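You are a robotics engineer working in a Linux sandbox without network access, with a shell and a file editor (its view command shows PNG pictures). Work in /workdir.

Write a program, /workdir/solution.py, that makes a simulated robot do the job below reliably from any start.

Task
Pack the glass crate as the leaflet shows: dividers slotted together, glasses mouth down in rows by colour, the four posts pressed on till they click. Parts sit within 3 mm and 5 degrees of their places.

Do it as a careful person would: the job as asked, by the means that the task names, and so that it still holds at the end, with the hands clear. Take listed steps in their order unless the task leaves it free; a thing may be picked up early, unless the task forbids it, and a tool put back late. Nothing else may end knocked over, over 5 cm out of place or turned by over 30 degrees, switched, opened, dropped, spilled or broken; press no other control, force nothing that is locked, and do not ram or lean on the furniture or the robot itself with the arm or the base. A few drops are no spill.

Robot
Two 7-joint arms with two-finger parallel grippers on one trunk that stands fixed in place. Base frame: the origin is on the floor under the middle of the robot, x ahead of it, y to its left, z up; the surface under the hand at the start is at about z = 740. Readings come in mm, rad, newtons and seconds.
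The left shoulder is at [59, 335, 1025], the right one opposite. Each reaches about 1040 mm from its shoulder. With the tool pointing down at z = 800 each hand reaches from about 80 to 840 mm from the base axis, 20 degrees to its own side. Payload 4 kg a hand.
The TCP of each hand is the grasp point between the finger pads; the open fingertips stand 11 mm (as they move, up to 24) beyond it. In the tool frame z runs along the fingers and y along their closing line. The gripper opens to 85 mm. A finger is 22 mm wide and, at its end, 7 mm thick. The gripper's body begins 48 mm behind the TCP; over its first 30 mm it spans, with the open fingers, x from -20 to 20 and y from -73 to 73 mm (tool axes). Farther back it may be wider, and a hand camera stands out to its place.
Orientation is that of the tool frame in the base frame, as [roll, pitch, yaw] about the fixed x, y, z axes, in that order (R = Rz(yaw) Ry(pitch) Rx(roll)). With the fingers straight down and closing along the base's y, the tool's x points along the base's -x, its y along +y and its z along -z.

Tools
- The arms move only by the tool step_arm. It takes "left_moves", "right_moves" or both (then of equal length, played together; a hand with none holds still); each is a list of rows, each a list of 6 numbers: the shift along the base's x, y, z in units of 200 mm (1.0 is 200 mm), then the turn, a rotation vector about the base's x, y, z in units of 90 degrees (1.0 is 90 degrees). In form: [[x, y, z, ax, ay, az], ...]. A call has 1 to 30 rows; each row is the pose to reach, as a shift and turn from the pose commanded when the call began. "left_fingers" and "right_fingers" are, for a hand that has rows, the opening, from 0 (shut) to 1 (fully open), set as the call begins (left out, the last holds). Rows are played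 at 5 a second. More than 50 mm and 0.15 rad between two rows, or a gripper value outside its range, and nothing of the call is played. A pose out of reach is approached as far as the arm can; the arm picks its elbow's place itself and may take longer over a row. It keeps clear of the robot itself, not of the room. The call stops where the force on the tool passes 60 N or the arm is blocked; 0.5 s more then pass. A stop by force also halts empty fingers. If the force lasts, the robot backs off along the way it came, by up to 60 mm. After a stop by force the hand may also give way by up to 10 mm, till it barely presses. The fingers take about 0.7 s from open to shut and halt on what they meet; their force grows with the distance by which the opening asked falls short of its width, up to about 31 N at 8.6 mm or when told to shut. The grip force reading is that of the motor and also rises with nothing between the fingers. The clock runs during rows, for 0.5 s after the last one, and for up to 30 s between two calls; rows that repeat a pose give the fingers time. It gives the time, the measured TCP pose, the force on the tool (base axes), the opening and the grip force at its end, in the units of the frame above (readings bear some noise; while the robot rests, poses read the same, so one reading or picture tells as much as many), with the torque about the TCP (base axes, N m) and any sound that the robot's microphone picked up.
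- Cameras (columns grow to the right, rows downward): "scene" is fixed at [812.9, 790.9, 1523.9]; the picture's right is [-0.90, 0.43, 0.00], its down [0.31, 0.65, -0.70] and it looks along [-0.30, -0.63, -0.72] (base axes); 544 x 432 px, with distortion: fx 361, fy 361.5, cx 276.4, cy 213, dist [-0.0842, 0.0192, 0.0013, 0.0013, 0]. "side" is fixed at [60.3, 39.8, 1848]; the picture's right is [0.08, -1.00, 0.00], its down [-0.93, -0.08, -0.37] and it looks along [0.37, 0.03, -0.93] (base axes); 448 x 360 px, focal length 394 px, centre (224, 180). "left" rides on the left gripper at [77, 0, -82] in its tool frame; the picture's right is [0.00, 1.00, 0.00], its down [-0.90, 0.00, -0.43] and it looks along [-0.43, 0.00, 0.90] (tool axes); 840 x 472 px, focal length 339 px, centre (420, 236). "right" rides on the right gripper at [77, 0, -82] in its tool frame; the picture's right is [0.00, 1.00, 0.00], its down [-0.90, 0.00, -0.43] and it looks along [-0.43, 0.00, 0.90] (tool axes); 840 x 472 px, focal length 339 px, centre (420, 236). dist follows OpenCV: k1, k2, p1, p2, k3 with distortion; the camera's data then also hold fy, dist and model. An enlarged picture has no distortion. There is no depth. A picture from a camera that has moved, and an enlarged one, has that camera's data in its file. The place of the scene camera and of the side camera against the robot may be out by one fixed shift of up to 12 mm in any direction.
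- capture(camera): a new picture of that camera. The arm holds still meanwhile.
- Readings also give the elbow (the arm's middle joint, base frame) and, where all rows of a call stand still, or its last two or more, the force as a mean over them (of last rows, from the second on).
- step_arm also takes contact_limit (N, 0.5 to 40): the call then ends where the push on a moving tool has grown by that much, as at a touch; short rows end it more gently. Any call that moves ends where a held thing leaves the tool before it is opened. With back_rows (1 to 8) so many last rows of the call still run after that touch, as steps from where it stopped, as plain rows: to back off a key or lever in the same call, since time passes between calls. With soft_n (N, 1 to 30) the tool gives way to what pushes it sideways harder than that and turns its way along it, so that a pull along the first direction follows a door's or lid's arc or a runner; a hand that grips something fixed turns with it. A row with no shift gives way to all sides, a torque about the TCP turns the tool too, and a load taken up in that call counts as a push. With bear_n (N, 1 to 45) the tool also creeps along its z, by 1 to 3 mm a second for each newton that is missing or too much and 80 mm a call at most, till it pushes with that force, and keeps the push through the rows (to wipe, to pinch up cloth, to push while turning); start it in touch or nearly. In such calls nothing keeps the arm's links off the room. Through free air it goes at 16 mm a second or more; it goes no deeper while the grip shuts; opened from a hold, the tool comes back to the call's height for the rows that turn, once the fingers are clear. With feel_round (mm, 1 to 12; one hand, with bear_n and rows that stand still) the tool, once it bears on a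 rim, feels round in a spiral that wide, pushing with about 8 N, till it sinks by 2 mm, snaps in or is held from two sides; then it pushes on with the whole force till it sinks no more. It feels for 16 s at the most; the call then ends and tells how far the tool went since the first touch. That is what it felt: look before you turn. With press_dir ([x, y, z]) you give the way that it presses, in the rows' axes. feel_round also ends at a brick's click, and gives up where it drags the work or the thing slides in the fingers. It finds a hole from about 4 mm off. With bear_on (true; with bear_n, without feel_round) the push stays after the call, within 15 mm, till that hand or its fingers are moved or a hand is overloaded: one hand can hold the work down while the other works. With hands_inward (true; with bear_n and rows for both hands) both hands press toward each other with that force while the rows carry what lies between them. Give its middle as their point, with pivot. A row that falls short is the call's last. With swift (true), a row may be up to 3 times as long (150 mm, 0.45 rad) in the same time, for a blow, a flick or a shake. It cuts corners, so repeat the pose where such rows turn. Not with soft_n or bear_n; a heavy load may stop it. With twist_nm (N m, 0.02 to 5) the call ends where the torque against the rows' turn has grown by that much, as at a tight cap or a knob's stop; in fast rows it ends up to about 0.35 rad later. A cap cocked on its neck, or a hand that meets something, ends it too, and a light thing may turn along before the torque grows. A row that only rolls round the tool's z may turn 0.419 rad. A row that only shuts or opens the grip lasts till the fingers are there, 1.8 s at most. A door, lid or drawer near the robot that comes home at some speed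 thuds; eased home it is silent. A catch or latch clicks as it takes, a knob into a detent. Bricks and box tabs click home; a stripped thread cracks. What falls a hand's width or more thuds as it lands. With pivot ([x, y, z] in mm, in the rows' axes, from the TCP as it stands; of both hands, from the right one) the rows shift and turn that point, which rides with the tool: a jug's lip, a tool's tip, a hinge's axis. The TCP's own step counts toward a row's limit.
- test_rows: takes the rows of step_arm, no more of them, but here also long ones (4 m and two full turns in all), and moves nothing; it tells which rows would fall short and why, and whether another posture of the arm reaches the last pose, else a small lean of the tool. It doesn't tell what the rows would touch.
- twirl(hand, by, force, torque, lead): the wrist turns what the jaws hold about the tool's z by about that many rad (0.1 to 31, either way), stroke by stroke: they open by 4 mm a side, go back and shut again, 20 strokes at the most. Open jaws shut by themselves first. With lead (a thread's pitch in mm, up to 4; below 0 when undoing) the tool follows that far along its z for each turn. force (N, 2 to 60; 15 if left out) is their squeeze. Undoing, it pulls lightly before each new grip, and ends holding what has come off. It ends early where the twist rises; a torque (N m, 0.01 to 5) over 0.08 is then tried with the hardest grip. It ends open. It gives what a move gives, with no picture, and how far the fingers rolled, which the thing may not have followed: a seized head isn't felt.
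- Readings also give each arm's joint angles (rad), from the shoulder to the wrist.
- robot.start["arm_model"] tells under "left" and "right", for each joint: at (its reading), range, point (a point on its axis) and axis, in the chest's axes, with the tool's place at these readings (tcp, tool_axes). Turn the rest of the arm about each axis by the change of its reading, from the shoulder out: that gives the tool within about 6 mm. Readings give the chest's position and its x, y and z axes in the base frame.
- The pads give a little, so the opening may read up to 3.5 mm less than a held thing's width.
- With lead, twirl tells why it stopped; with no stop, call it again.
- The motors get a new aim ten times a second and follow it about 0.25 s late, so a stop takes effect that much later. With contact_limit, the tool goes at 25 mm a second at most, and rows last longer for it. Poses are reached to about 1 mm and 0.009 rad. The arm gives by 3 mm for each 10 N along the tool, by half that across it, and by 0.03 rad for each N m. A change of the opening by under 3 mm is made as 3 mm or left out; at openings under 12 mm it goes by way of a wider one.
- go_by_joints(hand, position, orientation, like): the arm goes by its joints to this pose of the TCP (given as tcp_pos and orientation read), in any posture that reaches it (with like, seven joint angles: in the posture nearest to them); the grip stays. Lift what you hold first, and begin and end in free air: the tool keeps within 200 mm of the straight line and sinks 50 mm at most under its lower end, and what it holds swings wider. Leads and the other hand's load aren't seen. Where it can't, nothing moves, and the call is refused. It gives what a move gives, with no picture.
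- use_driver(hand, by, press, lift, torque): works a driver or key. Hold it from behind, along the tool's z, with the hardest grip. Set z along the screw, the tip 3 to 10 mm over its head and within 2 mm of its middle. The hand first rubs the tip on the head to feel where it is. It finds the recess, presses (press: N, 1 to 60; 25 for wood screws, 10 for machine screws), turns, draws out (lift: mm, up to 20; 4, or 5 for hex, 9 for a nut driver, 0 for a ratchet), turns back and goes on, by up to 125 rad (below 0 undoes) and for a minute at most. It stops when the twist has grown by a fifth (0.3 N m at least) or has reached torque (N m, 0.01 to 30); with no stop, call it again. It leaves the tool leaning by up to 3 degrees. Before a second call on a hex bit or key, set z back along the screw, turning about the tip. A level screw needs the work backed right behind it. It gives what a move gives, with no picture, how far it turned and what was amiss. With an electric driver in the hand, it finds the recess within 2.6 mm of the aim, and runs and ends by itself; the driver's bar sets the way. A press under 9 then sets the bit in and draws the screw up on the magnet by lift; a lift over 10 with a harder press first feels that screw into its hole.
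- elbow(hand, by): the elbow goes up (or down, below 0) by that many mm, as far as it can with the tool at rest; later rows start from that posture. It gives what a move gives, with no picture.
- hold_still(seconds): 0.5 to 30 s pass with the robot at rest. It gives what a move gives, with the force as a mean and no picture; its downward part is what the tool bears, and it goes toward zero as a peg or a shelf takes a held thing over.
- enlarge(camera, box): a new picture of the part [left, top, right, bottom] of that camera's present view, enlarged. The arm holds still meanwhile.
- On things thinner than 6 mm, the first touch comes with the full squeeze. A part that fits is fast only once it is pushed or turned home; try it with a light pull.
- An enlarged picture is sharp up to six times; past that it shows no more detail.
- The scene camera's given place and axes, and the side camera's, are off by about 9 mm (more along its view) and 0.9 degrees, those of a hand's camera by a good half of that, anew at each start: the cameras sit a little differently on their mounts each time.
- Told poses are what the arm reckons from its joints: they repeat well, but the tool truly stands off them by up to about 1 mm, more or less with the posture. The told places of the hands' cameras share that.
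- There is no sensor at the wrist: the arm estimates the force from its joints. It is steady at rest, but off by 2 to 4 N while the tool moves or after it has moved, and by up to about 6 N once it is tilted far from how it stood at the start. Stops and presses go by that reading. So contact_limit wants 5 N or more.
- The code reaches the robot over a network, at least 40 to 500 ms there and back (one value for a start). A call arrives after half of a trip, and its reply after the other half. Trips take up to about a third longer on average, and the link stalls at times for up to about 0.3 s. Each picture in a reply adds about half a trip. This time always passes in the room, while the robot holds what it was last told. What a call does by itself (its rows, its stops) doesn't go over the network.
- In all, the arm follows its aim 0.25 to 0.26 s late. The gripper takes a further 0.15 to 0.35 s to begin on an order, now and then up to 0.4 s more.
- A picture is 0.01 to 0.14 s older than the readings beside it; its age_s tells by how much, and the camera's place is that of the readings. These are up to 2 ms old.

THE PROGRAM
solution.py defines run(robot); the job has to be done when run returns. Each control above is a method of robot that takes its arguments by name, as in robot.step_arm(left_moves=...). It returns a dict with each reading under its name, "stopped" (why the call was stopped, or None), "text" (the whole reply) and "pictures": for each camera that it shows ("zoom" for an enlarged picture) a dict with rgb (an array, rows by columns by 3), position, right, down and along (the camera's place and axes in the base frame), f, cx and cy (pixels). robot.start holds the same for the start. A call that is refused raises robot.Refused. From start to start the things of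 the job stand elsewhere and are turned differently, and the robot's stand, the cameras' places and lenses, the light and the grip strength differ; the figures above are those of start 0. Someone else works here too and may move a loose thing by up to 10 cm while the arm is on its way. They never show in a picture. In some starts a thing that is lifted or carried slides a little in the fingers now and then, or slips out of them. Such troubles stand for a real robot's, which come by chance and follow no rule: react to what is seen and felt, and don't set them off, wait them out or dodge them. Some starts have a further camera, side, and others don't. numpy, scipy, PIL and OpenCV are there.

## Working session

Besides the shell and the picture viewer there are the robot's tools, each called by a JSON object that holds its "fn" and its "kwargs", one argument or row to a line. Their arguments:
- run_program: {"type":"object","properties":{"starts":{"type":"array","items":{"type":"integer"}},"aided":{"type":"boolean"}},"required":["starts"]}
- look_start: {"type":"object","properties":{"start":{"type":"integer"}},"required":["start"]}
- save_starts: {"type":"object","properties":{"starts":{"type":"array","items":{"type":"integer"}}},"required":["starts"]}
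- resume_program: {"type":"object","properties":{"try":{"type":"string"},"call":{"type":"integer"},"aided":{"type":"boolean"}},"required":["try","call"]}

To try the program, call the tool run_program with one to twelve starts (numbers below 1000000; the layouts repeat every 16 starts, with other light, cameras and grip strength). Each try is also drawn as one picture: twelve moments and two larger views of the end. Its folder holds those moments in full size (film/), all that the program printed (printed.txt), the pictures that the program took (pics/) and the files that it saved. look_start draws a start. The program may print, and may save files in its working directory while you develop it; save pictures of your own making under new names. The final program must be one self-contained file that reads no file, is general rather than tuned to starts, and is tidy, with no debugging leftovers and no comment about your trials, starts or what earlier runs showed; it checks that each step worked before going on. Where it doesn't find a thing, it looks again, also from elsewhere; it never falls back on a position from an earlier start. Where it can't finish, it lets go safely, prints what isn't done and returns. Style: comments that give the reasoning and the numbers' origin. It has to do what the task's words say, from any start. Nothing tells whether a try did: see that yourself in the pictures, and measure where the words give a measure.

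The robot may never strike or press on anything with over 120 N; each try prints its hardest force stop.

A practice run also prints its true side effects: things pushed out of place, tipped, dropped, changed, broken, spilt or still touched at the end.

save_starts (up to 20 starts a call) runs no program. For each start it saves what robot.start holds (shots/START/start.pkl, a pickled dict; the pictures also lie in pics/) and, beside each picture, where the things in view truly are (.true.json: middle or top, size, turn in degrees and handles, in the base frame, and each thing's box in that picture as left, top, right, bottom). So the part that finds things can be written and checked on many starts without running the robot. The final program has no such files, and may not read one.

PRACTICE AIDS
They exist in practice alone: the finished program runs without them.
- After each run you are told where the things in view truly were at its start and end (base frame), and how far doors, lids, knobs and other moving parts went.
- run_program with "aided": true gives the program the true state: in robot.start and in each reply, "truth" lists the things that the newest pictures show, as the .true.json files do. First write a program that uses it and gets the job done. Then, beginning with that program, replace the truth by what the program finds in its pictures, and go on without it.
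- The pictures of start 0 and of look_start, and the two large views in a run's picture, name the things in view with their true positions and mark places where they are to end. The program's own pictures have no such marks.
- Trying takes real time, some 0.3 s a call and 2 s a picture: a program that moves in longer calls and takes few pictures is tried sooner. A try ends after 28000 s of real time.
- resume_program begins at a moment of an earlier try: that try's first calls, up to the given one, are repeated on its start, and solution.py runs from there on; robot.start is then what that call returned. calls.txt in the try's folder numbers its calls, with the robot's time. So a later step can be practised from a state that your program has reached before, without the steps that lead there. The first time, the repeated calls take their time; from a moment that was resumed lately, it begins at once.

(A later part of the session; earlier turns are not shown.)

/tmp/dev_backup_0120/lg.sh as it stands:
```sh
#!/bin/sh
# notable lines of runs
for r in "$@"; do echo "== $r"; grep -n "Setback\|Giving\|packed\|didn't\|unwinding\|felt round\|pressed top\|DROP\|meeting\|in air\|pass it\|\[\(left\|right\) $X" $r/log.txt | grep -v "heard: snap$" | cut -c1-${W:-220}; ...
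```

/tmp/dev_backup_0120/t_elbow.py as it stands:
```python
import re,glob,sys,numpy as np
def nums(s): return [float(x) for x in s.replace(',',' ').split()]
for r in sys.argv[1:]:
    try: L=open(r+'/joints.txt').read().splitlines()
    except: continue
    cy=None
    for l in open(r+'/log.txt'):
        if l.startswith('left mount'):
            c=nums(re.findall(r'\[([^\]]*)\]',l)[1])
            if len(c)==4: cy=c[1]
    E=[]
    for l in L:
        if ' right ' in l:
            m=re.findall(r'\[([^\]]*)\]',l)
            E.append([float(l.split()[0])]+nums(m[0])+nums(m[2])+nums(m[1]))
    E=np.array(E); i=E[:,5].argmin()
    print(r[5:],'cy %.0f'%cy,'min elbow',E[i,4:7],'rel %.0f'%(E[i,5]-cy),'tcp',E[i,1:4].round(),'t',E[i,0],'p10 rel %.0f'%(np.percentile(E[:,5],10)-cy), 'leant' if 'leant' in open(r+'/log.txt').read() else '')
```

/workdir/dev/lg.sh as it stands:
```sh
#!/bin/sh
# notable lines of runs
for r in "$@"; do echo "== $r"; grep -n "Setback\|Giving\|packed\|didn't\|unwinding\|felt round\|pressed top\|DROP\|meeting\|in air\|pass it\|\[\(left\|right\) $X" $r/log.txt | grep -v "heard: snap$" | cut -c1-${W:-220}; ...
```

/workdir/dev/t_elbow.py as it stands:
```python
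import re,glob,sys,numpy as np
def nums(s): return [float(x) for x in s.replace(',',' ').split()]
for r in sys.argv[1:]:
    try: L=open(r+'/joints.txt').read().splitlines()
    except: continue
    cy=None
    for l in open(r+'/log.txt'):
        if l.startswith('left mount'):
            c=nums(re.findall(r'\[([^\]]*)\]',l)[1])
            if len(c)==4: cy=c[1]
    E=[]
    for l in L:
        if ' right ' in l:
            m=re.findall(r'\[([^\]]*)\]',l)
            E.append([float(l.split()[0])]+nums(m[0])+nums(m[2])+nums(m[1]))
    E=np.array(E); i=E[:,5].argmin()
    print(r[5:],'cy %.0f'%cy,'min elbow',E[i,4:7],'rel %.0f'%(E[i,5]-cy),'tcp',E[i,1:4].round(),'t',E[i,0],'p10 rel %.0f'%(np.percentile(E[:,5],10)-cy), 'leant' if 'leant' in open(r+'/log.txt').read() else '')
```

```bash
cd /workdir; X=zzz W=130 sh dev/lg.sh runs/016_start7 runs/016_start13 runs/016_start6 runs/016_start4; grep -l leant runs/016*/log.txt; python3 dev/t_elbow.py runs/016_*; grep -h -A1 "   elbow" runs/016*/log.txt | head -20
```

```text
== runs/016_start7
15:DROP white divider [554.7 254.5 866. ]
16:Setback: the white divider slipped out of the fingers.
23:chose white divider [589. 259. 773.] left pass it to the other hand yaw 104 lean 13 w 36+12 cost -4.38 [44.  7. 19.] t 132.1
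27:   meeting 2.22 [ 386.4  -120.11  969.08] [ 0.   -0.87 -0.5 ] [ 444.11 -150.76  982.07] [-0.    0.58 -0.82]
29:   in air [ 0.3  -1.29 -0.29] 0.5607551959186052 0.89
36:The white divider didn't go in.
37:Setback: the white divider wouldn't go in.
48:DROP white divider [498.   13.1 865. ]
49:Setback: the white divider slipped out of the fingers.
70:Setback: the left arm didn't get there (out of reach).
80:Setback: the left arm didn't get there (out of reach).
90:Setback: the left arm didn't get there (out of reach).
99:Setback: the left arm didn't get there (out of reach).
109:Setback: the left arm didn't get there (out of reach).
119:Setback: the left arm didn't get there (out of reach).
120:Giving up on white divider a step failed 6 times over
141:Setback: the left arm didn't get there (out of reach).
151:Setback: the left arm didn't get there (out of reach).
159:Setback: the left arm didn't get there (out of reach).
167:Setback: the left arm didn't get there (out of reach).
175:Setback: the left arm didn't get there (out of reach).
183:Setback: the left arm didn't get there (out of reach).
184:Giving up on black divider a step failed 6 times over
198:DROP green glass [ 571.2 -185.5  900.2]
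199:Setback: the green glass slipped out of the fingers.
200:unwinding right [0.609, 0.433, 0.33, 2.094, 0.15, 0.045, -0.394]
225:Setback: the green glass slipped out of the fingers.
245:chose green glass [ 647. -185.  772.] right pass it to the other hand yaw 171 lean 8 w 52+16 cost 32.42 [10  0 14] t 1179.5
250:chose green glass [ 647. -185.  772.] right pass it to the other hand yaw 171 lean 8 w 52+16 cost 3.52 [10  0 22] t 1212.0
254:   meeting 3.02 [430.11 292.05 950.26] [ 0.    1.   -0.03] [430.06 306.12 990.33] [-0.   -0.05 -1.  ]
262:   in air [-0.37  0.7   0.04] 0.3593851527437788 0.88
279:DROP red post [512.6 205.3 900.5]
280:Setback: the red post slipped out of the fingers.
307:Not packed: white divider, black divider, orange glass, orange glass, orange glass, blue glass, blue glass, blue glass, red po
snaps 1
== runs/016_start13
15:DROP white divider [554.2 301.3 865.7]
16:Setback: the white divider slipped out of the fingers.
34:chose white divider [530. 288. 754.] left pass it to the other hand yaw 104 lean 7 w 36+12 cost 3.50 [-44.  -6.  18.] t 162.7
38:Setback: the white divider slipped out of the fingers.
44:chose white divider [527. 282. 755.] left pass it to the other hand yaw 103 lean 7 w 36+12 cost 3.50 [-44.  -5.  18.] t 209.9
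48:   meeting 2.03 [ 385.45 -130.54  969.  ] [ 0.   -0.87 -0.5 ] [ 444.11 -160.31  983.32] [-0.    0.51 -0.86]
50:   in air [ 0.04 -1.41  0.38] 0.31195347868077067 0.8
92:DROP green glass [ 536.1 -149.1  899.4]
93:Setback: the green glass slipped out of the fingers.
94:unwinding right [0.784, 0.407, 0.415, 2.162, 0.019, 0.014, -0.311]
118:DROP green glass [ 560.3 -179.3  900.1]
119:Setback: the green glass slipped out of the fingers.
139:chose green glass [ 561. -212.  773.] right pass it to the other hand yaw -45 lean 56 w 52+16 cost 27.60 [10  0 14] t 577.5
144:chose green glass [ 561. -212.  773.] right pass it to the other hand yaw -45 lean 19 w 52+16 cost 9.79 [10  0 22] t 607.9
149:chose green glass [ 561. -212.  773.] right pass it to the other hand yaw 135 lean 4 w 52+16 cost 3.39 [10  0 14] t 639.4
153:   meeting 2.78 [ 430.54 -160.56  962.08] [-0.09  0.15 -0.98] [ 430.26 -117.11  964.47] [ 0.01 -1.    0.  ]
155:   in air [-9.26 -1.82 -6.14] 1.7170542587649122 0.26
157:Setback: the fingers didn't close on the green glass.
167:chose green glass [ 615. -253.  772.] right pass it to the other hand yaw -117 lean 8 w 52+16 cost 3.43 [10  0 14] t 726.6
171:   meeting 1.98 [435.15 285.36 942.15] [-0.5   0.87 -0.03] [429.15 295.04 990.33] [ 0.03 -0.04 -1.  ]
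173:   in air [ 0.27 -0.01 -0.49] 3.126722009617021 0.88
191:DROP red post [481.6 396.9 899.9]
192:Setback: the red post slipped out of the fingers.
214:Not packed: orange glass, orange glass, orange glass, blue glass, blue glass, blue glass, red post, red post, red post
snaps 1
== runs/016_start6
15:DROP white divider [438.7 232.9 865.8]
16:Setback: the white divider slipped out of the fingers.
25:Setback: the white divider isn't where it was.
34:Setback: the white divider isn't where it was.
43:Setback: the white divider isn't where it was.
52:Setback: the white divider isn't where it was.
69:chose white divider [420. 262. 751.] left pass it to the other hand yaw 93 lean 0 w 36+12 cost 3.39 [-72.  -5.  18.] t 367.6
73:   meeting 0.88 [ 359.98 -263.92  968.81] [ 0.   -0.87 -0.5 ] [ 444.03 -294.09  983.58] [-0.    0.49 -0.87]
75:   in air [ 1.45  0.35 -0.07] 0.8401640018831112 0.87
117:DROP green glass [ 461.2 -318.3  899.4]
118:Setback: the green glass slipped out of the fingers.
119:unwinding right [-0.691, 0.578, -1.278, 2.423, 1.702, 0.901, -2.087]
144:DROP green glass [ 357.  -274.4  900.7]
145:Setback: the green glass slipped out of the fingers.
165:chose green glass [ 392. -334.  773.] right pass it to the other hand yaw 116 lean 14 w 52+16 cost 54.88 [10  0 22] t 766.2
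170:chose green glass [ 392. -334.  773.] right pass it to the other hand yaw 116 lean 14 w 52+9 cost 5.21 [10  0 14] t 801.9
174:   meeting 0.96 [ 430.34 -307.76  964.92] [ 0.    0.5  -0.87] [ 430.08 -250.01  965.08] [-0.   -0.99 -0.17]
176:   in air [-0.56  0.29  0.93] 0.4598974554066803 0.69
178:unwinding left [-0.026, 0.883, -0.627, 1.997, -1.78, 0.85, 1.874]
195:DROP red post [325.1 316.6 899.3]
196:Setback: the red post slipped out of the fingers.
220:Not packed: orange glass, orange glass, orange glass, blue glass, blue glass, blue glass, red post, red post, red post
snaps 1
== runs/016_start4
15:DROP white divider [511.3 221.  865.7]
16:Setback: the white divider slipped out of the fingers.
23:chose white divider [498. 260. 774.] left pass it to the other hand yaw -124 lean 13 w 36+12 cost -4.38 [44. -6. 17.] t 130.3
27:   meeting 2.87 [433.56 260.79 982.26] [-0.15 -0.09 -0.98] [403.61 316.76 965.1 ] [ 0.97 -0.02 -0.23]
29:Setback: the right arm didn't get there (out of reach).
42:DROP white divider [622.  294.7 865.9]
43:Setback: the white divider slipped out of the fingers.
50:chose white divider [541. 290. 759.] left pass it to the other hand yaw -99 lean 1 w 35+12 cost 3.45 [72. 10. 22.] t 282.5
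55:   meeting 2.33 [384.62 -93.46 995.91] [-0.5  -0.87 -0.03] [ 446.64 -158.52  974.76] [-0.23  0.55 -0.8 ]
57:   in air [-2.35 -1.09 -0.74] 0.7169393751073119 0.97
66:chose white divider [663.  92. 745.] left pass it to the other hand yaw -86 lean 1 w 36+7 cost 8.44 [44. -7. 19.] t 349.9
70:   meeting 3.99 [ 476.12 -133.14  943.92] [-0.48 -0.84 -0.26] [ 425.74 -147.78  988.45] [-0.27  0.53 -0.8 ]
78:   in air [22.84  4.46  2.61] 0.4616454897745025 0.72
85:The white divider didn't go in.
86:Setback: the white divider wouldn't go in.
100:Setback: no white divider was found that can be taken.
110:Setback: the white divider isn't where it was.
119:DROP white divider [383.   58.4 865.9]
120:Setback: the white divider slipped out of the fingers.
133:Setback: the fingers met something on their way to the white divider.
183:DROP green glass [433.7 -85.6 899.6]
184:Setback: the green glass slipped out of the fingers.
185:unwinding right [-0.005, 0.354, -0.581, 2.332, -0.436, -0.096, 0.716]
210:Setback: the right arm didn't get there (out of reach).
246:chose green glass [ 517. -133.  771.] right pass it to the other hand yaw 115 lean 31 w 52+16 cost 5.27 [10  0 14] t 1239.5
250:   meeting 0.72 [419.14 273.14 948.3 ] [ 0.    0.97 -0.26] [432.54 323.45 980.49] [ 0.04 -0.66 -0.75]
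252:   in air [-0.08  0.09 -0.71] 0.20428590152751935 0.89
270:DROP red post [496.5 303.1 900.2]
271:Setback: the red post slipped out of the fingers.
287:   felt round -0.7936793633770094 [ 0.1  0.5 -0.9]
294:Not packed: orange glass, orange glass, orange glass, blue glass, blue glass, blue glass, red post, red post, red post
snaps 1
016_start10 cy 109 min elbow [ 456.  -459.9 1085.2] rel -569 tcp [420. 154. 983.] t 197.9 p10 rel -448 
016_start11 cy 114 min elbow [ 271.9 -395.  1383. ] rel -509 tcp [446. -24. 948.] t 815.5 p10 rel -452 
016_start12 cy -5 min elbow [ 118.  -572.8 1364.1] rel -568 tcp [ 432. -274. 1090.] t 405.7 p10 rel -350 
016_start13 cy 73 min elbow [ 364.  -389.  1309.9] rel -462 tcp [ 622. -237.  835.] t 740.4 p10 rel -422 
016_start15 cy 23 min elbow [ 172.2 -395.  1424.9] rel -418 tcp [ 443. -295. 1070.] t 301.5 p10 rel -379 
016_start4 cy 82 min elbow [ 345.  -443.  1313.1] rel -525 tcp [ 614. -392.  901.] t 1151.1 p10 rel -468 
016_start6 cy -61 min elbow [  96.  -516.1 1401.2] rel -456 tcp [ 461. -319. 1090.] t 592.6 p10 rel -317 
016_start7 cy 85 min elbow [ 445.7 -479.9 1099. ] rel -565 tcp [439. 126. 950.] t 1245.5 p10 rel -436 
   elbow [ 229. -416. 1400.] [ 211. -318. 1417.] -550.1635271210162
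      [right 192] right hand out of reach, approached as far as the arm can: row 1
--
   elbow [ 306. -422. 1353.] [ 259. -282. 1392.] -550.1635271210162
      [right 196] right hand out of reach, approached as far as the arm can: row 1
--
   elbow [ 456. -460. 1085.] [ 317. -204. 1331.] -550.1635271210162
      [right 203] right hand out of reach, approached as far as the arm can: row 1
--
   elbow [ 216. -389. 1411.] [ 196. -310. 1422.] -550.1635271210162
      [right 591] right hand out of reach, approached as far as the arm can: row 1
--
   elbow [ 311. -406. 1354.] [ 240. -264. 1398.] -550.1635271210162
      [right 594] right hand out of reach, approached as far as the arm can: row 1
--
   elbow [ 430. -435. 1195.] [ 275. -217. 1367.] -550.1635271210162
      [right 601] right hand out of reach, approached as far as the arm can: row 1
--
   elbow [ 442. -421. 1177.] [ 282. -203. 1357.] -550.1635271210162
      [right 612] right hand out of reach, approached as far as the arm can: row 1
```

```bash
cd /workdir && grep -h -A2 "   elbow" runs/016*/log.txt | grep -v "^--" | paste - - - | cut -c1-260 | sed 's/right hand out of reach, approached as far as the arm can/OOR/; s/  */ /g' | head -40; grep -c "   elbow" runs/016*/log.txt; grep " right " runs/016_start10/joints.txt | awk '$1>186 && $1<215' | cut -c1-170
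```

```text
 elbow [ 229. -416. 1400.] [ 211. -318. 1417.] -550.1635271210162	 [right 192] OOR: row 1	 -> [ 219. -368. 1412.]
 elbow [ 306. -422. 1353.] [ 259. -282. 1392.] -550.1635271210162	 [right 196] OOR: row 1	 -> [ 288. -372. 1376.]
 elbow [ 456. -460. 1085.] [ 317. -204. 1331.] -550.1635271210162	 [right 203] OOR: row 1	 -> [ 387. -339. 1290.]
 elbow [ 216. -389. 1411.] [ 196. -310. 1422.] -550.1635271210162	 [right 591] OOR: row 1	 -> [ 208. -361. 1418.]
 elbow [ 311. -406. 1354.] [ 240. -264. 1398.] -550.1635271210162	 [right 594] OOR: row 1	 -> [ 311. -406. 1354.]
 elbow [ 430. -435. 1195.] [ 275. -217. 1367.] -550.1635271210162	 [right 601] OOR: row 1	 -> [ 428. -434. 1200.]
 elbow [ 442. -421. 1177.] [ 282. -203. 1357.] -550.1635271210162	 [right 612] OOR: row 1	 -> [ 312. -250. 1352.]
 elbow [ 339. -438. 1321.] [ 282. -273. 1377.] -550.1635271210162	 [right 934] OOR: row 1	 -> [ 295. -315. 1373.]
 elbow [ 213. -379. 1414.] [ 206. -323. 1419.] -545.2068640662083	 [right 814] OOR: row 1	 -> [ 212. -373. 1415.]
 elbow [ 272. -395. 1383.] [ 235. -287. 1405.] -545.2068640662083	 [right 817] OOR: row 1	 -> [ 251. -338. 1400.]
 elbow [ 224. -418. 1402.] [ 225. -351. 1412.] -577.9715641034685	 [right 412] OOR: row 1	 -> [ 223. -396. 1407.]
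 elbow [ 234. -415. 1398.] [ 237. -353. 1406.] -577.9715641034685	 [right 426] OOR: row 1	 -> [ 234. -400. 1402.]
 elbow [ 364. -425. 1300.] [ 368. -369. 1309.] -577.9715641034685	 [right 1150] OOR: row 1	 -> [ 365. -408. 1304.]
 elbow [ 345. -443. 1313.] [ 353. -388. 1322.] -577.9715641034685	 [right 1152] OOR: row 1	 -> [ 347. -425. 1318.]
 elbow [ 360. -430. 1302.] [ 367. -390. 1306.] -577.9715641034685	 [right 1155] OOR: row 1	 -> [ 361. -430. 1302.]
 elbow [ 361. -430. 1302.] [ 368. -390. 1306.] -577.9715641034685	 [right 1157] OOR: row 1	 -> [ 361. -430. 1302.]
 elbow [ 346. -428. 1317.] [ 353. -388. 1322.] -577.9715641034685	 [right 1169] OOR: row 1	 -> [ 347. -428. 1317.]
 elbow [ 246. -419. 1392.] [ 231. -319. 1409.] -574.9150531044411	 [right 1243] OOR: row 1	 -> [ 237. -368. 1405.]
 elbow [ 446. -480. 1099.] [ 330. -219. 1326.] -574.9150531044411	 [right 1250] OOR: row 1	 -> [ 443. -474. 1122.]
runs/016_start10/log.txt:8
runs/016_start11/log.txt:2
runs/016_start12/log.txt:0
runs/016_start13/log.txt:0
runs/016_start15/log.txt:0
runs/016_start4/log.txt:7
runs/016_start6/log.txt:0
runs/016_start7/log.txt:2
186.7 right [ 479.9 -349.8  982.2] yaw 180 [-0.11  0.33 -0.08  1.67  0.03  1.14  0.02] [ 193.9 -351.  1423.1] [ 1.8 -1.5 -3.8] 85.1
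188.9 right [ 462.8 -203.1  981.9] yaw 229 [-0.29  0.35 -0.4   1.77 -0.31  1.04  0.93] [ 195.1 -376.1 1421.2] [ 1.4 -0.6 -1.3] 24.0
190.8 right [447.1 -84.3 982. ] yaw 269 [-0.43  0.48 -0.74  1.9  -0.57  0.79  1.71] [ 228.8 -416.  1400.1] [ 1.  -1.7  1.1] 24.0
192.3 right [447.1 -84.1 981.9] yaw 269 [-0.2   0.41 -0.39  1.9  -0.77  0.9   1.89] [ 219.  -368.  1412.1] [ 1.1  1.4 -2.5] 24.0
194.2 right [433.4  34.1 982.1] yaw 308 [-0.33  0.69 -0.84  2.   -1.13  0.55  2.92] [ 306.2 -422.  1353. ] [ 0.9  0.3 -1.4] 24.0
195.6 right [433.5  35.1 981.5] yaw 308 [-0.15  0.59 -0.56  2.01 -1.29  0.73  3.03] [ 288.  -371.9 1376.1] [ 0.9  0.8 -2.1] 24.0
197.9 right [420.  153.7 982.8] yaw 348 [-0.29  1.44 -1.44  1.98 -0.23 -0.1   3.08] [ 456.  -459.9 1085.2] [2.3 1.8 0. ] 24.0
202.9 right [419.9 153.4 982.6] yaw 348 [-0.01  0.9  -0.69  1.99  1.29 -0.76  1.19] [ 387.1 -339.1 1289.9] [ 0.8  1.1 -0.5] 24.0
203.9 right [416.5 173.4 981.3] yaw 355 [ 0.04  0.95 -0.68  1.98  1.22 -0.82  1.38] [ 399.8 -321.2 1272.7] [ 2.6 -1.2 -0.9] 24.0
210.7 right [415.8 252.6 970.9] yaw 355 [ 0.22  1.02 -0.69  1.83  1.1  -0.76  1.42] [ 408.9 -259.  1249. ] [ 2.3  2.1 -0.4] 24.0
212.7 right [416.7 254.6 972. ] yaw 354 [ 0.23  1.01 -0.69  1.83  1.09 -0.74  1.41] [ 407.  -257.1 1251. ] [ 1.2  2.6 -0.3] 24.0
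213.9 right [416.2 253.5 971.8] yaw 355 [ 0.22  1.01 -0.69  1.82  1.11 -0.73  1.39] [ 407.  -259.3 1252. ] [1.9 2.5 0.9] 24.0
```

```bash
cd /workdir && sed -n 15,82p runs/016_start7/log.txt | cut -c1-200; grep " left " runs/016_start7/joints.txt | awk '$1>330 && $1<420' | cut -c1-170 | head -40
```

```text
DROP white divider [554.7 254.5 866. ]
Setback: the white divider slipped out of the fingers.
   found black divider [660. 375. 766.] lean 0 x [ 0.  1. -0.] 0.97
   found white divider [605. 381. 766.] lean 0 x [ 0.  1. -0.] 0.87
   found black divider [715. 375. 766.] lean 0 x [ 0.01  1.   -0.  ] 0.83
lines 416
   found white divider [589. 259. 773.] lean 95 x [ 0.24 -0.94  0.23] 0.95
outlook divider [450. 350.] 3 missing []
chose white divider [589. 259. 773.] left pass it to the other hand yaw 104 lean 13 w 36+12 cost -4.38 [44.  7. 19.] t 132.1
   refind [-0.07  0.38 -0.46] 0.95
   gripped 36.0 [0.46 0.57 0.12] [-0.2  1.   0.1]
   held [-0.02  0.35  1.06] tilt -1.7 0.97 w 36.0
   meeting 2.22 [ 386.4  -120.11  969.08] [ 0.   -0.87 -0.5 ] [ 444.11 -150.76  982.07] [-0.    0.58 -0.82]
   held [-0.43 -0.25  2.11] tilt -356.2 0.97 w 36.0
   in air [ 0.3  -1.29 -0.29] 0.5607551959186052 0.89
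   gripped 4.3 [ 0.15 -0.13 -0.01] [ 1.2 -1.  -0.1]
   place yaw 85 cost 10.88
   held [ 1.28 -0.1  -0.74] tilt 0.7 1.0 w 4.0
   crate [ 0.39 -0.36  0.02 -0.01] 0.93
   aimed [ 0.04 -0.33 45.52]
   lowered [ 0.44 -1.33 35.52] [-0.4  0.4  0.9]
The white divider didn't go in.
Setback: the white divider wouldn't go in.
   laid [468.22  97.04 758.  ] [-0.03  0.01  3.11] [ 1.8 -1.2  0.5]
   found white divider [604. 375. 766.] lean 0 x [-0.01  1.    0.  ] 0.86
   found black divider [659. 375. 766.] lean 0 x [-0.  1.  0.] 0.74
   found black divider [716. 373. 767.] lean 0 x [ 0.  1. -0.] 0.63
outlook divider [450. 350.] 3 missing ['white']
lines 101
   found white divider [468.  97. 760.] lean 0 x [-0.09 -1.   -0.01] 0.92
chose white divider [468.  97. 760.] left pack it yaw 85 lean 0 w 4+20 cost 0.55 [14.  0. 21.] t 258.3
   refind [ 0.61 -0.49 -2.55] 0.99
   gripped 4.0 [ 0.22  0.4  -0.89] [ 0.   0.7 -0.3]
DROP white divider [498.   13.1 865. ]
Setback: the white divider slipped out of the fingers.
lines 335
   found black divider [503.  92. 781.] lean 40 x [-0.09 -1.   -0.  ] 0.86
   found black divider [659. 375. 766.] lean 0 x [-0.  1.  0.] 0.95
   found white divider [604. 375. 766.] lean 0 x [-0.  1.  0.] 0.89
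outlook divider [450. 350.] 3 missing ['white']
lines 86
   found white divider [490.  91. 760.] lean 2 x [0.1  1.   0.02] 0.98
chose white divider [604. 375. 766.] left pack it yaw -90 lean 0 w 4+20 cost 0.62 [14.  0. 21.] t 327.8
   refind [ 0.51  0.21 -0.47] 1.0
   gripped 4.0 [0.78 0.3  0.11] [ 1.2  0.2 -0.3]
   place yaw 85 cost 0.23
   held [-0.14  0.31 -0.85] tilt 0.7 1.0 w 4.0
   crate [ 0.2   0.18 -0.12 -0.12] 0.77
   aimed [-0.17 -0.2  44.9 ]
   lowered [ 0.33 -0.1   0.7 ] [-0.3  0.6  1. ]
   crate [-0.75 -0.02  0.19 -0.22] 0.96
   check [1.36 0.35 1.59] 0.4 deg 0.93
chose white divider [490.  91. 760.] left lay it elsewhere yaw 85 lean 2 w 4+20 cost 29.20 [72.  0. 21.] t 375.9
   clearing black divider [502.72  92.35 781.02] -3.046130435128827
      [left 383] left hand out of reach, approached as far as the arm can: row 2 (row 2: joint 6 at its end (1 is at the shoulder); short by 3.0 mm and 0.122 rad)
Setback: the left arm didn't get there (out of reach).
lines 340
   found black divider [502.  93. 786.] lean 45 x [-0.09 -1.   -0.01] 0.81
   found black divider [660. 375. 766.] lean 0 x [-0.  1. -0.] 0.85
outlook divider [450. 350.] 2 missing ['white']
lines 87
   found white divider [490.  91. 761.] lean 2 x [0.1  0.99 0.03] 0.97
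chose white divider [490.  91. 761.] left pack it yaw -96 lean 2 w 4+20 cost 26.36 [14.  0. 21.] t 415.5
   clearing black divider [502.39  92.91 785.9 ] -2.9682068226365637
      [left 429] left hand out of reach, approached as far as the arm can: row 22 (row 22: joint 6 at its end (1 is at the shoulder); short by 13.0 mm and 0.105 rad)
Setback: the left arm didn't get there (out of reach).
lines 355
   found black divider [502.  93. 786.] lean 45 x [0.09 1.   0.01] 0.86
337.4 left [604.1 388.7 899. ] yaw 270 [ 0.04  0.69  0.27  1.35 -0.19  1.13 -1.33] [ 330.9  324.  1347. ] [0.2 1.  1.1] 23.8
339.3 left [603.  389.2 844. ] yaw 270 [ 0.04  0.76  0.26  1.44 -0.21  0.98 -1.3 ] [ 350.  325. 1330.] [-0.6 -0.4  1. ] 24.1
341.2 left [604.6 390.  842. ] yaw 270 [ 0.03  0.76  0.26  1.43 -0.21  0.97 -1.29] [ 351.1  326.1 1328.9] [ 0.  -0.1  1.6] 24.1
342.5 left [604.3 388.9 843.3] yaw 270 [ 0.04  0.76  0.26  1.42 -0.21  0.99 -1.3 ] [ 352.2  324.9 1328. ] [-0.8  0.3  1. ] 23.8
345.3 left [605.  389.6 792.3] yaw 270 [ 0.03  0.84  0.24  1.46 -0.23  0.88 -1.28] [ 374.   326.8 1304.8] [ 1.2  0.2 -0.5] 23.8
347.0 left [605.1 389.6 792.7] yaw 270 [ 0.03  0.84  0.24  1.46 -0.23  0.88 -1.28] [ 374.   326.8 1304.8] [ 1.2  0.2 -0.3] 4.0
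348.6 left [604.3 388.9 812.7] yaw 270 [ 0.03  0.81  0.25  1.45 -0.23  0.92 -1.29] [ 364.9  325.  1315.1] [0.5 0.9 0.2] 4.0
350.1 left [604.3 389.3 866.2] yaw 270 [ 0.04  0.73  0.27  1.4  -0.21  1.04 -1.3 ] [ 343.   324.  1335.9] [ 0.4 -0.4  0.1] 4.0
355.2 left [635.1  88.6 865.6] yaw 114 [ 0.24  0.94 -0.39  1.01  0.33  1.25  0.56] [ 391.   256.9 1275.1] [ 0.4 -0.2  0.7] 4.0
356.9 left [640.1  32.4 865.9] yaw 85 [ 0.3   1.02 -0.48  0.86  0.42  1.33  0.99] [ 403.1  228.9 1246. ] [0.5 0.8 0.4] 4.0
358.3 left [640.3  32.8 866.1] yaw 85 [ 0.3   1.03 -0.49  0.85  0.41  1.34  1.  ] [ 405.   230.3 1243.9] [0.2 0.6 0.1] 4.0
360.7 left [644.1  67.4 864.9] yaw 85 [ 0.25  1.   -0.48  0.92  0.42  1.31  1.01] [ 403.  249. 1255.] [-0.4 -0.3 -1.1] 4.0
362.6 left [644.1  67.1 835.4] yaw 85 [ 0.25  1.03 -0.47  0.95  0.43  1.25  1.  ] [ 409.8  247.1 1244. ] [0.3 0.3 0.4] 4.0
364.1 left [643.7  66.9 835.8] yaw 85 [ 0.25  1.03 -0.47  0.95  0.43  1.25  1.  ] [ 409.1  247.1 1244. ] [0.2 0.3 0.4] 4.0
369.1 left [644.2  67.  791.6] yaw 85 [ 0.24  1.08 -0.46  1.    0.44  1.15  0.99] [ 419.9  246.9 1227. ] [-0.3  0.6  1. ] 4.0
370.6 left [644.3  66.9 791.5] yaw 85 [ 0.25  1.08 -0.45  0.99  0.44  1.16  0.99] [ 418.9  244.9 1226.1] [-0.5  0.3 -0.2] 15.8
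372.3 left [644.3  67.2 836.9] yaw 85 [ 0.25  1.02 -0.46  0.95  0.42  1.24  1.01] [ 408.1  248.1 1245.9] [ 0.2  0.4 -0.2] 15.8
373.8 left [643.7  67.5 900.4] yaw 85 [ 0.26  0.96 -0.47  0.87  0.4   1.38  1.03] [ 394.  248. 1267.] [ 0.1 -0.8 -1.8] 15.8
375.9 left [533.6  91.9 919.4] yaw 85 [ 0.18  0.69 -0.52  1.38  0.35  1.17  0.92] [ 323.   289.  1351.1] [-0.2  0.1 -0.4] 15.8
381.4 left [554.3 148.6 903. ] yaw 237 [ 0.31  1.14  0.11  0.56 -0.2   2.02 -1.26] [ 425.   218.1 1202. ] [-1.  -0.5  0.3] 24.1
382.9 left [556.5 152.4 903.6] yaw 244 [ 0.22  1.18 -0.26  0.51  0.07  2.06 -1.5 ] [ 440.   250.1 1187. ] [-1.2  0.4  1.5] 24.1
387.3 left [530.9  76.2 928.8] yaw 151 [ 0.15  0.72 -0.64  1.34  0.43  1.22 -0.32] [ 331.8  296.  1343.9] [ 0.2  0.7 -0.5] 85.1
391.1 left [497.9  59.7 928.1] yaw 81 [ 0.06  0.78 -0.94  1.41  0.63  1.28  0.68] [ 351.9  321.9 1327.2] [-0.7 -0.1  1.5] 85.1
396.5 left [527.6 113.9 929.6] yaw 221 [ 0.23  0.62 -0.34  1.42  0.21  1.15 -1.32] [ 296.1  280.1 1368.9] [ 1.9 -0.7 -0.4] 85.1
397.4 left [527.2 113.9 928.3] yaw 221 [ 0.23  0.61 -0.34  1.44  0.22  1.13 -1.32] [ 295.   280.1 1370.1] [ 2.  -0.6 -0.8] 85.1
407.9 left [476.6 195.7 993.3] yaw 110 [-0.37  0.48 -0.95  1.63  0.36  1.18  0.58] [ 235.   407.1 1399.9] [1.4 0.2 0.3] 85.1
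411.7 left [ 496.   339.9 1005.5] yaw 180 [-0.4   0.47 -0.59  1.47  0.25  1.37 -0.21] [ 229.1  408.9 1401.9] [ 0.9 -1.  -0.4] 85.1
415.5 left [476.3 494.7 993.1] yaw 250 [-0.5   0.35 -0.23  1.62  0.16  1.13 -1.  ] [ 181.7  403.  1421. ] [ 1.7 -0.5  0.4] 85.1
```

```bash
cd /workdir && cat dev/t_err.py | head -40; ls runs/016_start7/*.pkl | sed -n 15,32p | xargs -n1 basename | tr '\n' ' '; sed -n 60,100p runs/016_start4/log.txt | cut -c1-180
```

```text
# errors of packed glasses in the crate's frame, by the last truth of each run, and the logged checks
exec(open('/workdir/dev/lib.py').read())
import re
for r in sys.argv[1:]:
    L=open(r+'/log.txt').read()
    ch=[[float(x) for x in m.split()] for m in re.findall(r'check \[(.*?)\]',L)][4:13]
    lo=[[float(x) for x in m.split()] for m in re.findall(r'lowered \[(.*?)\].*True',L)][4:13]
    T=pickle.load(open(sorted(glob.glob(r+'/w*.pkl'))[-1],'rb'))['truth']
    if not T or not [t for t in T if 'crate' in t['name']]: continue
    c=[t for t in T if 'crate' in t['name']][0]; P=np.array([t['centre'][:2] for t in T if t['name'].endswith('glass') and apart(t['centre'],c['centre'])<110 and t['centre'][2]==780])
    if len(P)<9: continue
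    best=None
    for dy in np.arange(-.5,.51,.1):
        q=(P-c['centre'][:2])@turn_z(c['yaw']+dy)[:2,:2]; e=q-np.round(q/64)*64
        if best is None or (e**2).sum()<best[0]: best=((e**2).sum(),q,e)
    _,q,e=best; o=np.lexsort((np.round(q[:,0]/64),-np.round(q[:,1]/64)))
    print(r[-8:],'true',np.hypot(*e[o].T).round(1),'mean',e.mean(axis=0).round(1),'| check',np.hypot(*np.array(ch)[:,:2].T).round(1),'| low',np.hypot(*np.array(lo)[:,:2].T).max().round(1))
w014_views_round.pkl w015_views_round.pkl w016_views_round.pkl w017_survey.pkl w018_survey.pkl w019_survey.pkl w020_take.pkl w021_look_in_hand.pkl w022_look_in_hand.pkl w023_hand_over.pkl w024_look_in_hand.pkl w025_survey.pkl w026_survey.pkl w027_survey.pkl w028_take.pkl w029_views_round.pkl w030_views_round.pkl w031_views_round.pkl    held [-0.48  0.23  1.85] tilt 0.8 1.0 w 4.1
   crate [-0.12  0.13 -0.6   0.62] 0.78
   aimed [-0.39 -0.19 45.23]
   lowered [0.51 0.61 0.43] [-0.5 -0.4  2.3]
   crate [ 0.42 -0.12  0.02  0.51] 0.88
   check [ 0.68 -0.21  1.34] 0.4 deg 0.9
chose white divider [663.  92. 745.] left pass it to the other hand yaw -86 lean 1 w 36+7 cost 8.44 [44. -7. 19.] t 349.9
   refind [-2.67 -0.69 -0.29] 0.81
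   gripped 35.9 [ 0.91 -0.23  3.27] [ 0.9 -1.7  4.6]
   held [-0.4  -0.66  2.96] tilt 357.7 0.82 w 35.9
   meeting 3.99 [ 476.12 -133.14  943.92] [-0.48 -0.84 -0.26] [ 425.74 -147.78  988.45] [-0.27  0.53 -0.8 ]
   elbow [ 224. -418. 1402.] [ 225. -351. 1412.] -577.9715641034685
      [right 412] right hand out of reach, approached as far as the arm can: row 1
      -> [ 223. -396. 1407.]
   held [-2.54 -0.06  1.87] tilt -2.5 0.83 w 35.9
   elbow [ 234. -415. 1398.] [ 237. -353. 1406.] -577.9715641034685
      [right 426] right hand out of reach, approached as far as the arm can: row 1
      -> [ 234. -400. 1402.]
   in air [22.84  4.46  2.61] 0.4616454897745025 0.72
   gripped 5.1 [-0.67  0.09 -0.75] [-2.  -1.8  0.1]
   place yaw 274 cost 0.17
   held [-14.78   0.21  -0.39] tilt 0.4 0.74 w 4.1
   crate [-0.27  0.04  0.02  0.49] 0.88
   aimed [ 0.03  0.68 45.2 ]
   lowered [ 0.53  1.28 12.9 ] [0.  1.9 2.6]
The white divider didn't go in.
Setback: the white divider wouldn't go in.
   laid [356.59  73.17 758.  ] [1.   0.55 9.61] [-0.2 -0.8  1.8]
   found black divider [626. 371. 766.] lean 0 x [ 0.11  0.99 -0.  ] 0.78
   found black divider [680. 365. 767.] lean 0 x [0.11 0.99 0.  ] 0.67
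outlook divider [450. 350.] 2 missing ['white']
lines 74
outlook divider [501.  82.] 0 missing ['white']
lines 457
outlook divider [ 570. -230.] 0 missing ['white']
lines 54
outlook divider [622. 295.] 2 missing ['white']
lines 258
outlook divider [511. 221.] 2 missing ['white']
lines 227
Setback: no white divider was found that can be taken.
```

```bash
cd /workdir && cat dev/show.py tmp/a.py; sed -n 15,45p runs/016_start6/log.txt | cut -c1-180
```

```text
# show.py run t0 t1 [name] : lists pictures between two times, with truth of things named so
import sys,glob,pickle
r,t0,t1=sys.argv[1],float(sys.argv[2]),float(sys.argv[3]); name=sys.argv[4] if sys.argv[4:] else None
for f in sorted(glob.glob(r+'/w*.pkl')):
    d=pickle.load(open(f,'rb'))
    if t0<=d['time']<=t1: print(f.split('/')[-1],d['side'][0],d['time'],d['tcp'].round(),*[(t['centre'],t['yaw'],t['tilt']) for t in d['truth'] or [] if name and name in t['name']])
exec(open('/workdir/dev/lib.py').read())
ims=[]
for f in sys.argv[1:]:
    v=load(f); ims.append(cv2.resize(v.rgb,None,fx=0.75,fy=0.75,interpolation=cv2.INTER_AREA))
sheet(ims,2,labels=[f[5:] for f in sys.argv[1:]])
DROP white divider [438.7 232.9 865.8]
Setback: the white divider slipped out of the fingers.
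   found black divider [507. 294. 766.] lean 0 x [ 0.01  1.   -0.  ] 0.87
   found black divider [561. 293. 765.] lean 0 x [ 0.01  1.   -0.  ] 0.85
   found white divider [451. 294. 766.] lean 0 x [0.01 1.   0.  ] 0.64
lines 291
   found white divider [421. 262. 752.] lean 86 x [ 0.06 -1.    0.  ] 0.81
outlook divider [450. 350.] 3 missing []
chose white divider [451. 294. 766.] left pack it yaw 89 lean 0 w 4+20 cost 0.51 [-14.   0.  21.] t 138.1
   refind [ 0.26  0.05 -0.28] 0.48
Setback: the white divider isn't where it was.
   found black divider [506. 294. 766.] lean 0 x [0.01 1.   0.  ] 0.88
   found black divider [561. 293. 765.] lean 0 x [0.01 1.   0.  ] 0.86
lines 139
   found white divider [420. 262. 751.] lean 87 x [ 0.06 -1.   -0.  ] 0.82
   found white divider [451. 302. 766.] lean 0 x [ 0.  1. -0.] 0.6
outlook divider [450. 350.] 3 missing []
chose white divider [451. 302. 766.] left pack it yaw -90 lean 0 w 4+20 cost 0.54 [14.  0. 21.] t 185.9
   refind [-0.04 -6.08  1.13] 0.47
Setback: the white divider isn't where it was.
   found black divider [507. 294. 766.] lean 0 x [ 0.01  1.   -0.  ] 0.94
   found black divider [561. 293. 765.] lean 0 x [ 0.01  1.   -0.  ] 0.87
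   found white divider [451. 301. 766.] lean 0 x [ 0.  1. -0.] 0.55
lines 144
   found white divider [420. 262. 751.] lean 87 x [-0.06  1.    0.  ] 0.84
outlook divider [450. 350.] 3 missing []
chose white divider [451. 301. 766.] left lay it elsewhere yaw 90 lean 0 w 4+20 cost 2.82 [-72.   0.  21.] t 230.8
   refind [-0.46 -7.37 -1.41] 0.42
Setback: the white divider isn't where it was.
   found black divider [561. 293. 765.] lean 0 x [ 0.01  1.   -0.  ] 0.91
   found black divider [507. 294. 766.] lean 0 x [ 0.01  1.   -0.  ] 0.87
```

```bash
cd /workdir && python3 dev/show.py runs/016_start7 140 260 "white d"; python3 dev/show.py runs/016_start4 380 470 "white d"; python3 dev/show.py runs/016_start6 135 150 "white d"; python3 tmp/a.py runs/016_start7/w024*.pkl runs/016_start6/w020*.pkl $(python3 dev/show.py runs/016_start4 415 460 | awk '{print "runs/016_start4/"$1}' | tail -2)
```

```text
w020_take.pkl l 142.9 [599. 221. 849.] ([604.0, 375.0, 766.0], -90.0, 0) ([589.0, 259.0, 772.0], -76.0, 94)
w021_look_in_hand.pkl l 155.1 [599. 222. 867.] ([605.0, 375.0, 766.0], -90.0, 0) ([590.0, 259.0, 840.0], -76.0, 93)
w022_look_in_hand.pkl l 175.5 [ 387. -119.  969.] ([605.0, 375.0, 766.0], -90.0, 0) ([430.0, -137.0, 960.0], 177.0, 32)
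w023_hand_over.pkl r 177.9 [ 444. -181. 1022.] ([605.0, 375.0, 766.0], -90.0, 0) ([430.0, -137.0, 960.0], 177.0, 32)
w024_look_in_hand.pkl r 209.2 [640.  32. 866.] ([605.0, 375.0, 766.0], -90.0, 0) ([642.0, 47.0, 839.0], 85.0, 0)
w025_survey.pkl l 250.6 [476. 195. 993.] ([605.0, 375.0, 766.0], -90.0, 0) ([468.0, 96.0, 758.0], -95.0, 0)
w026_survey.pkl l 254.4 [ 496.  340. 1006.] ([605.0, 375.0, 766.0], -90.0, 0) ([468.0, 96.0, 758.0], -95.0, 0)
w027_survey.pkl l 258.3 [476. 495. 993.] ([605.0, 375.0, 766.0], -90.0, 0) ([468.0, 96.0, 758.0], -95.0, 0)
w041_take.pkl l 385.2 [667.  48. 811.] ([469.0, 79.0, 765.0], 94.0, 0) ([661.0, 91.0, 742.0], -86.0, 90)
w042_look_in_hand.pkl l 397.2 [664.  47. 867.] ([469.0, 79.0, 765.0], 94.0, 0) ([661.0, 91.0, 846.0], -86.0, 90)
w043_look_in_hand.pkl l 424.6 [ 476. -133.  945.] ([469.0, 79.0, 765.0], 94.0, 0) ([430.0, -137.0, 959.0], -21.0, 33)
w044_hand_over.pkl r 428.2 [ 440. -176. 1027.] ([469.0, 79.0, 765.0], 94.0, 0) ([430.0, -137.0, 959.0], -21.0, 33)
w045_look_in_hand.pkl r 458.6 [530. 133. 864.] ([469.0, 79.0, 765.0], 94.0, 0) ([532.0, 98.0, 839.0], -87.0, 0)
w019_survey.pkl l 138.1 [476. 495. 993.] ([451.0, 294.0, 766.0], -90.0, 0) ([420.0, 262.0, 750.0], -87.0, 90)
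w020_take.pkl l 149.6 [451. 280. 843.] ([451.0, 294.0, 766.0], -90.0, 0) ([420.0, 262.0, 750.0], -87.0, 90)
```

View /workdir/tmp/o.png

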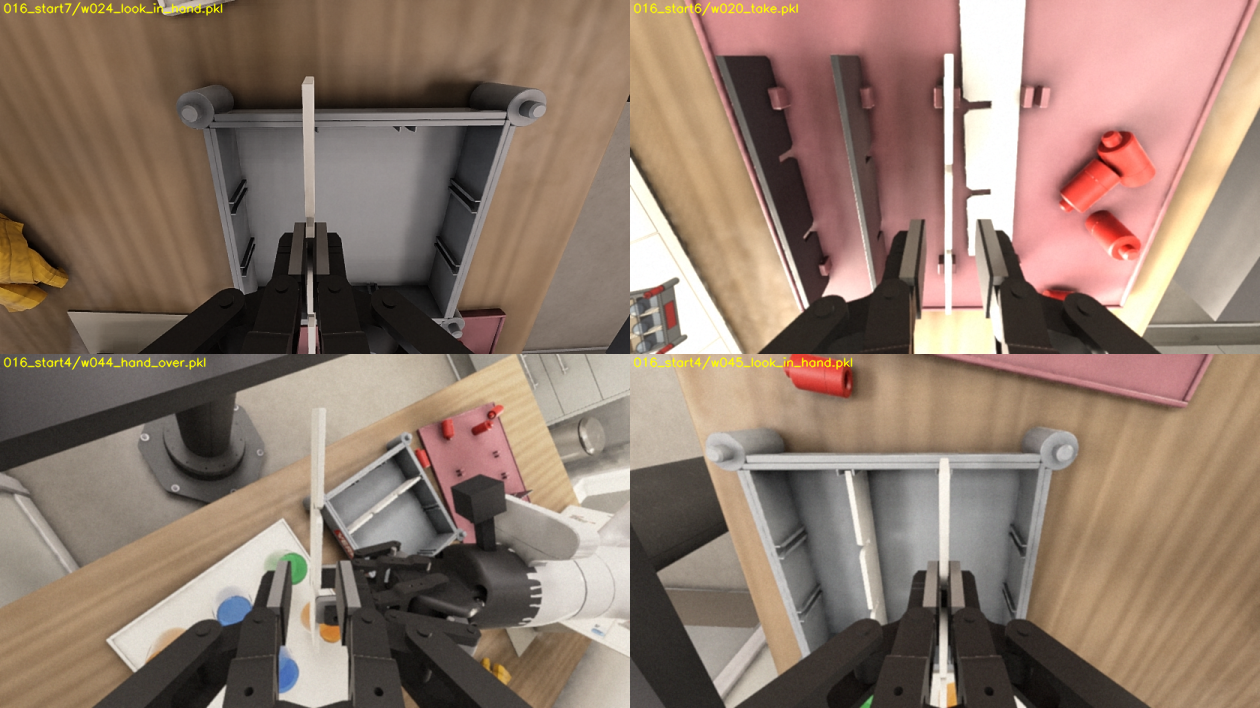

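```bash
cd /workdir && sed -n 149,160p runs/016_start13/log.txt | cut -c1-180; python3 dev/show.py runs/016_start13 640 700 "green"; sed -n 34,38p runs/016_start13/log.txt | cut -c1-180;  sed -n 23,31p runs/016_start4/log.txt | cut -c1-220; sed -n 205,212p runs/016_start4/log.txt | cut -c1-220; sed -n 278,292p runs/016_start4/log.txt | cut -c1-160; python3 tmp/a.py $(python3 dev/show.py runs/016_start13 660 700 | awk '{print "runs/016_start13/"$1}' | head -4)
```

```text
chose green glass [ 561. -212.  773.] right pass it to the other hand yaw 135 lean 4 w 52+16 cost 3.39 [10  0 14] t 639.4
   refind [-6.01 -4.2   0.06] 0.47
   gripped 48.0 [0.18 0.01 0.57] [ 0.6  0.2 -0.9]
   held [ 0.75  0.26 -0.83] tilt -1.4 0.51 w 48.0
   meeting 2.78 [ 430.54 -160.56  962.08] [-0.09  0.15 -0.98] [ 430.26 -117.11  964.47] [ 0.01 -1.    0.  ]
   held [ 0.36 -0.26 -0.81] tilt -0.3 0.53 w 48.0
   in air [-9.26 -1.82 -6.14] 1.7170542587649122 0.26
   gripped 52.8 [-1.86 -0.34  0.36] [-5.2  1.4  1.4]
Setback: the fingers didn't close on the green glass.
   laid [ 616.86 -251.01  782.96] [-0.43 -0.01 -1.5 ] [-0.2  0.4 -0.3]
   found orange glass [ 520. -338.  781.] lean 0 z [ 0. -0.  1.] 0.67
   found orange glass [ 451. -334.  781.] lean 0 z [0. 0. 1.] 0.66
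w071_take.pkl r 643.7 [ 571. -222.  828.] ([490.0, 152.0, 780.0], -3.0, 0) ([564.0, -216.0, 772.0], -161.0, 96)
w072_look_in_hand.pkl r 654.4 [ 567. -224.  900.] ([490.0, 152.0, 780.0], -3.0, 0) ([562.0, -216.0, 893.0], -163.0, 96)
w073_look_in_hand.pkl r 672.1 [ 431. -161.  962.] ([490.0, 152.0, 780.0], -3.0, 0) ([431.0, -150.0, 958.0], 140.0, 109)
w074_hand_over.pkl l 674.1 [430. -68. 965.] ([490.0, 152.0, 780.0], -3.0, 0) ([431.0, -150.0, 957.0], 140.0, 109)
chose white divider [530. 288. 754.] left pass it to the other hand yaw 104 lean 7 w 36+12 cost 3.50 [-44.  -6.  18.] t 162.7
   refind [ 0.42  0.14 -0.13] 0.97
   gripped 36.0 [0.63 0.24 0.68] [ 0.4 -0.7  1.2]
      [left 178] stopped in row 5 (left hand): the held thing left the tool; the commanded pose is now the measured one
Setback: the white divider slipped out of the fingers.
chose white divider [498. 260. 774.] left pass it to the other hand yaw -124 lean 13 w 36+12 cost -4.38 [44. -6. 17.] t 130.3
   refind [-0.19  1.12 -0.81] 0.88
   gripped 36.5 [0.24 0.22 0.74] [-0.7 -1.5  0. ]
   held [-0.53 -0.45  1.84] tilt -1.0 0.88 w 36.5
   meeting 2.87 [433.56 260.79 982.26] [-0.15 -0.09 -0.98] [403.61 316.76 965.1 ] [ 0.97 -0.02 -0.23]
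      [right 164] right hand out of reach, approached as far as the arm can: row 7 (row 7: the arm would meet the other arm; short by 42.0 mm and 0.122 rad)
Setback: the right arm didn't get there (out of reach).
   laid [660.84  94.09 764.76] [-0.12 -0.23 -0.59] [0.8 0.2 2.6]
   found black divider [626. 371. 766.] lean 0 x [ 0.11  0.99 -0.  ] 0.77
   check [ 0.19 -0.41  0.47] 0.4 deg 0.76
chose green glass [ 762. -250.  773.] right pack it yaw -180 lean 10 w 46+18 cost 1.03 [ 0.  0. 42.] t 1124.9
   refind [0.57 0.23 0.01] 0.76
   gripped 47.2 [ 0.32 -0.09 -0.5 ] [-0.7 -0.4  0.7]
      [right 1144] right hand out of reach, approached as far as the arm can: row 4 (row 4: joint 4 at its end (1 is at the shoulder); short by 12.0 mm and 0.087 rad)
Setback: the right arm didn't get there (out of reach).
   elbow [ 364. -425. 1300.] [ 368. -369. 1309.] -577.9715641034685
      [right 1150] right hand out of reach, approached as far as the arm can: row 1
   refind [-0.46  0.47 -0.38] 1.0
   gripped 21.9 [ 0.21 -0.3  -0.53] [-0.3 -0.5  0.6]
   place yaw 139 cost 0.02
   held [-0.63 -0.4   0.99] tilt -0.4 0.8 w 21.9
   peg [-1.86  1.62  0.  ] 0.95
   aimed [-0.33  0.12 15.71]
   touched 6.506320636622945 [-1.2 -0.9  0.3]
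   pressed 6.406320636622922 [-0.7 -0.6  0. ]
      [left 1431] the left tool went since the first touch: [-0.2, 0.6, -7.1] / heard: snap / stopped in row 2 (left hand): it sank and bears again, or is held 
   felt round -0.7936793633770094 [ 0.1  0.5 -0.9]
   lowered [-0.73  0.42 -0.79] [ 0.1  0.5 -0.9]
   crate [-1.08  1.31 -0.54  0.45] 0.82
   crate [ 0.49 -0.43  0.09  0.72] 0.89
inspect green glass [0.09 0.02 0.39] [([0.4, 0.2], np.float64(0.7)), ([-0.2, -0.1], np.float64(0.67))]
inspect green glass [-0.34 -1.09  0.31] [([1.0, -0.0], np.float64(0.68)), ([-1.0, -1.7], np.float64(0.88))]
```

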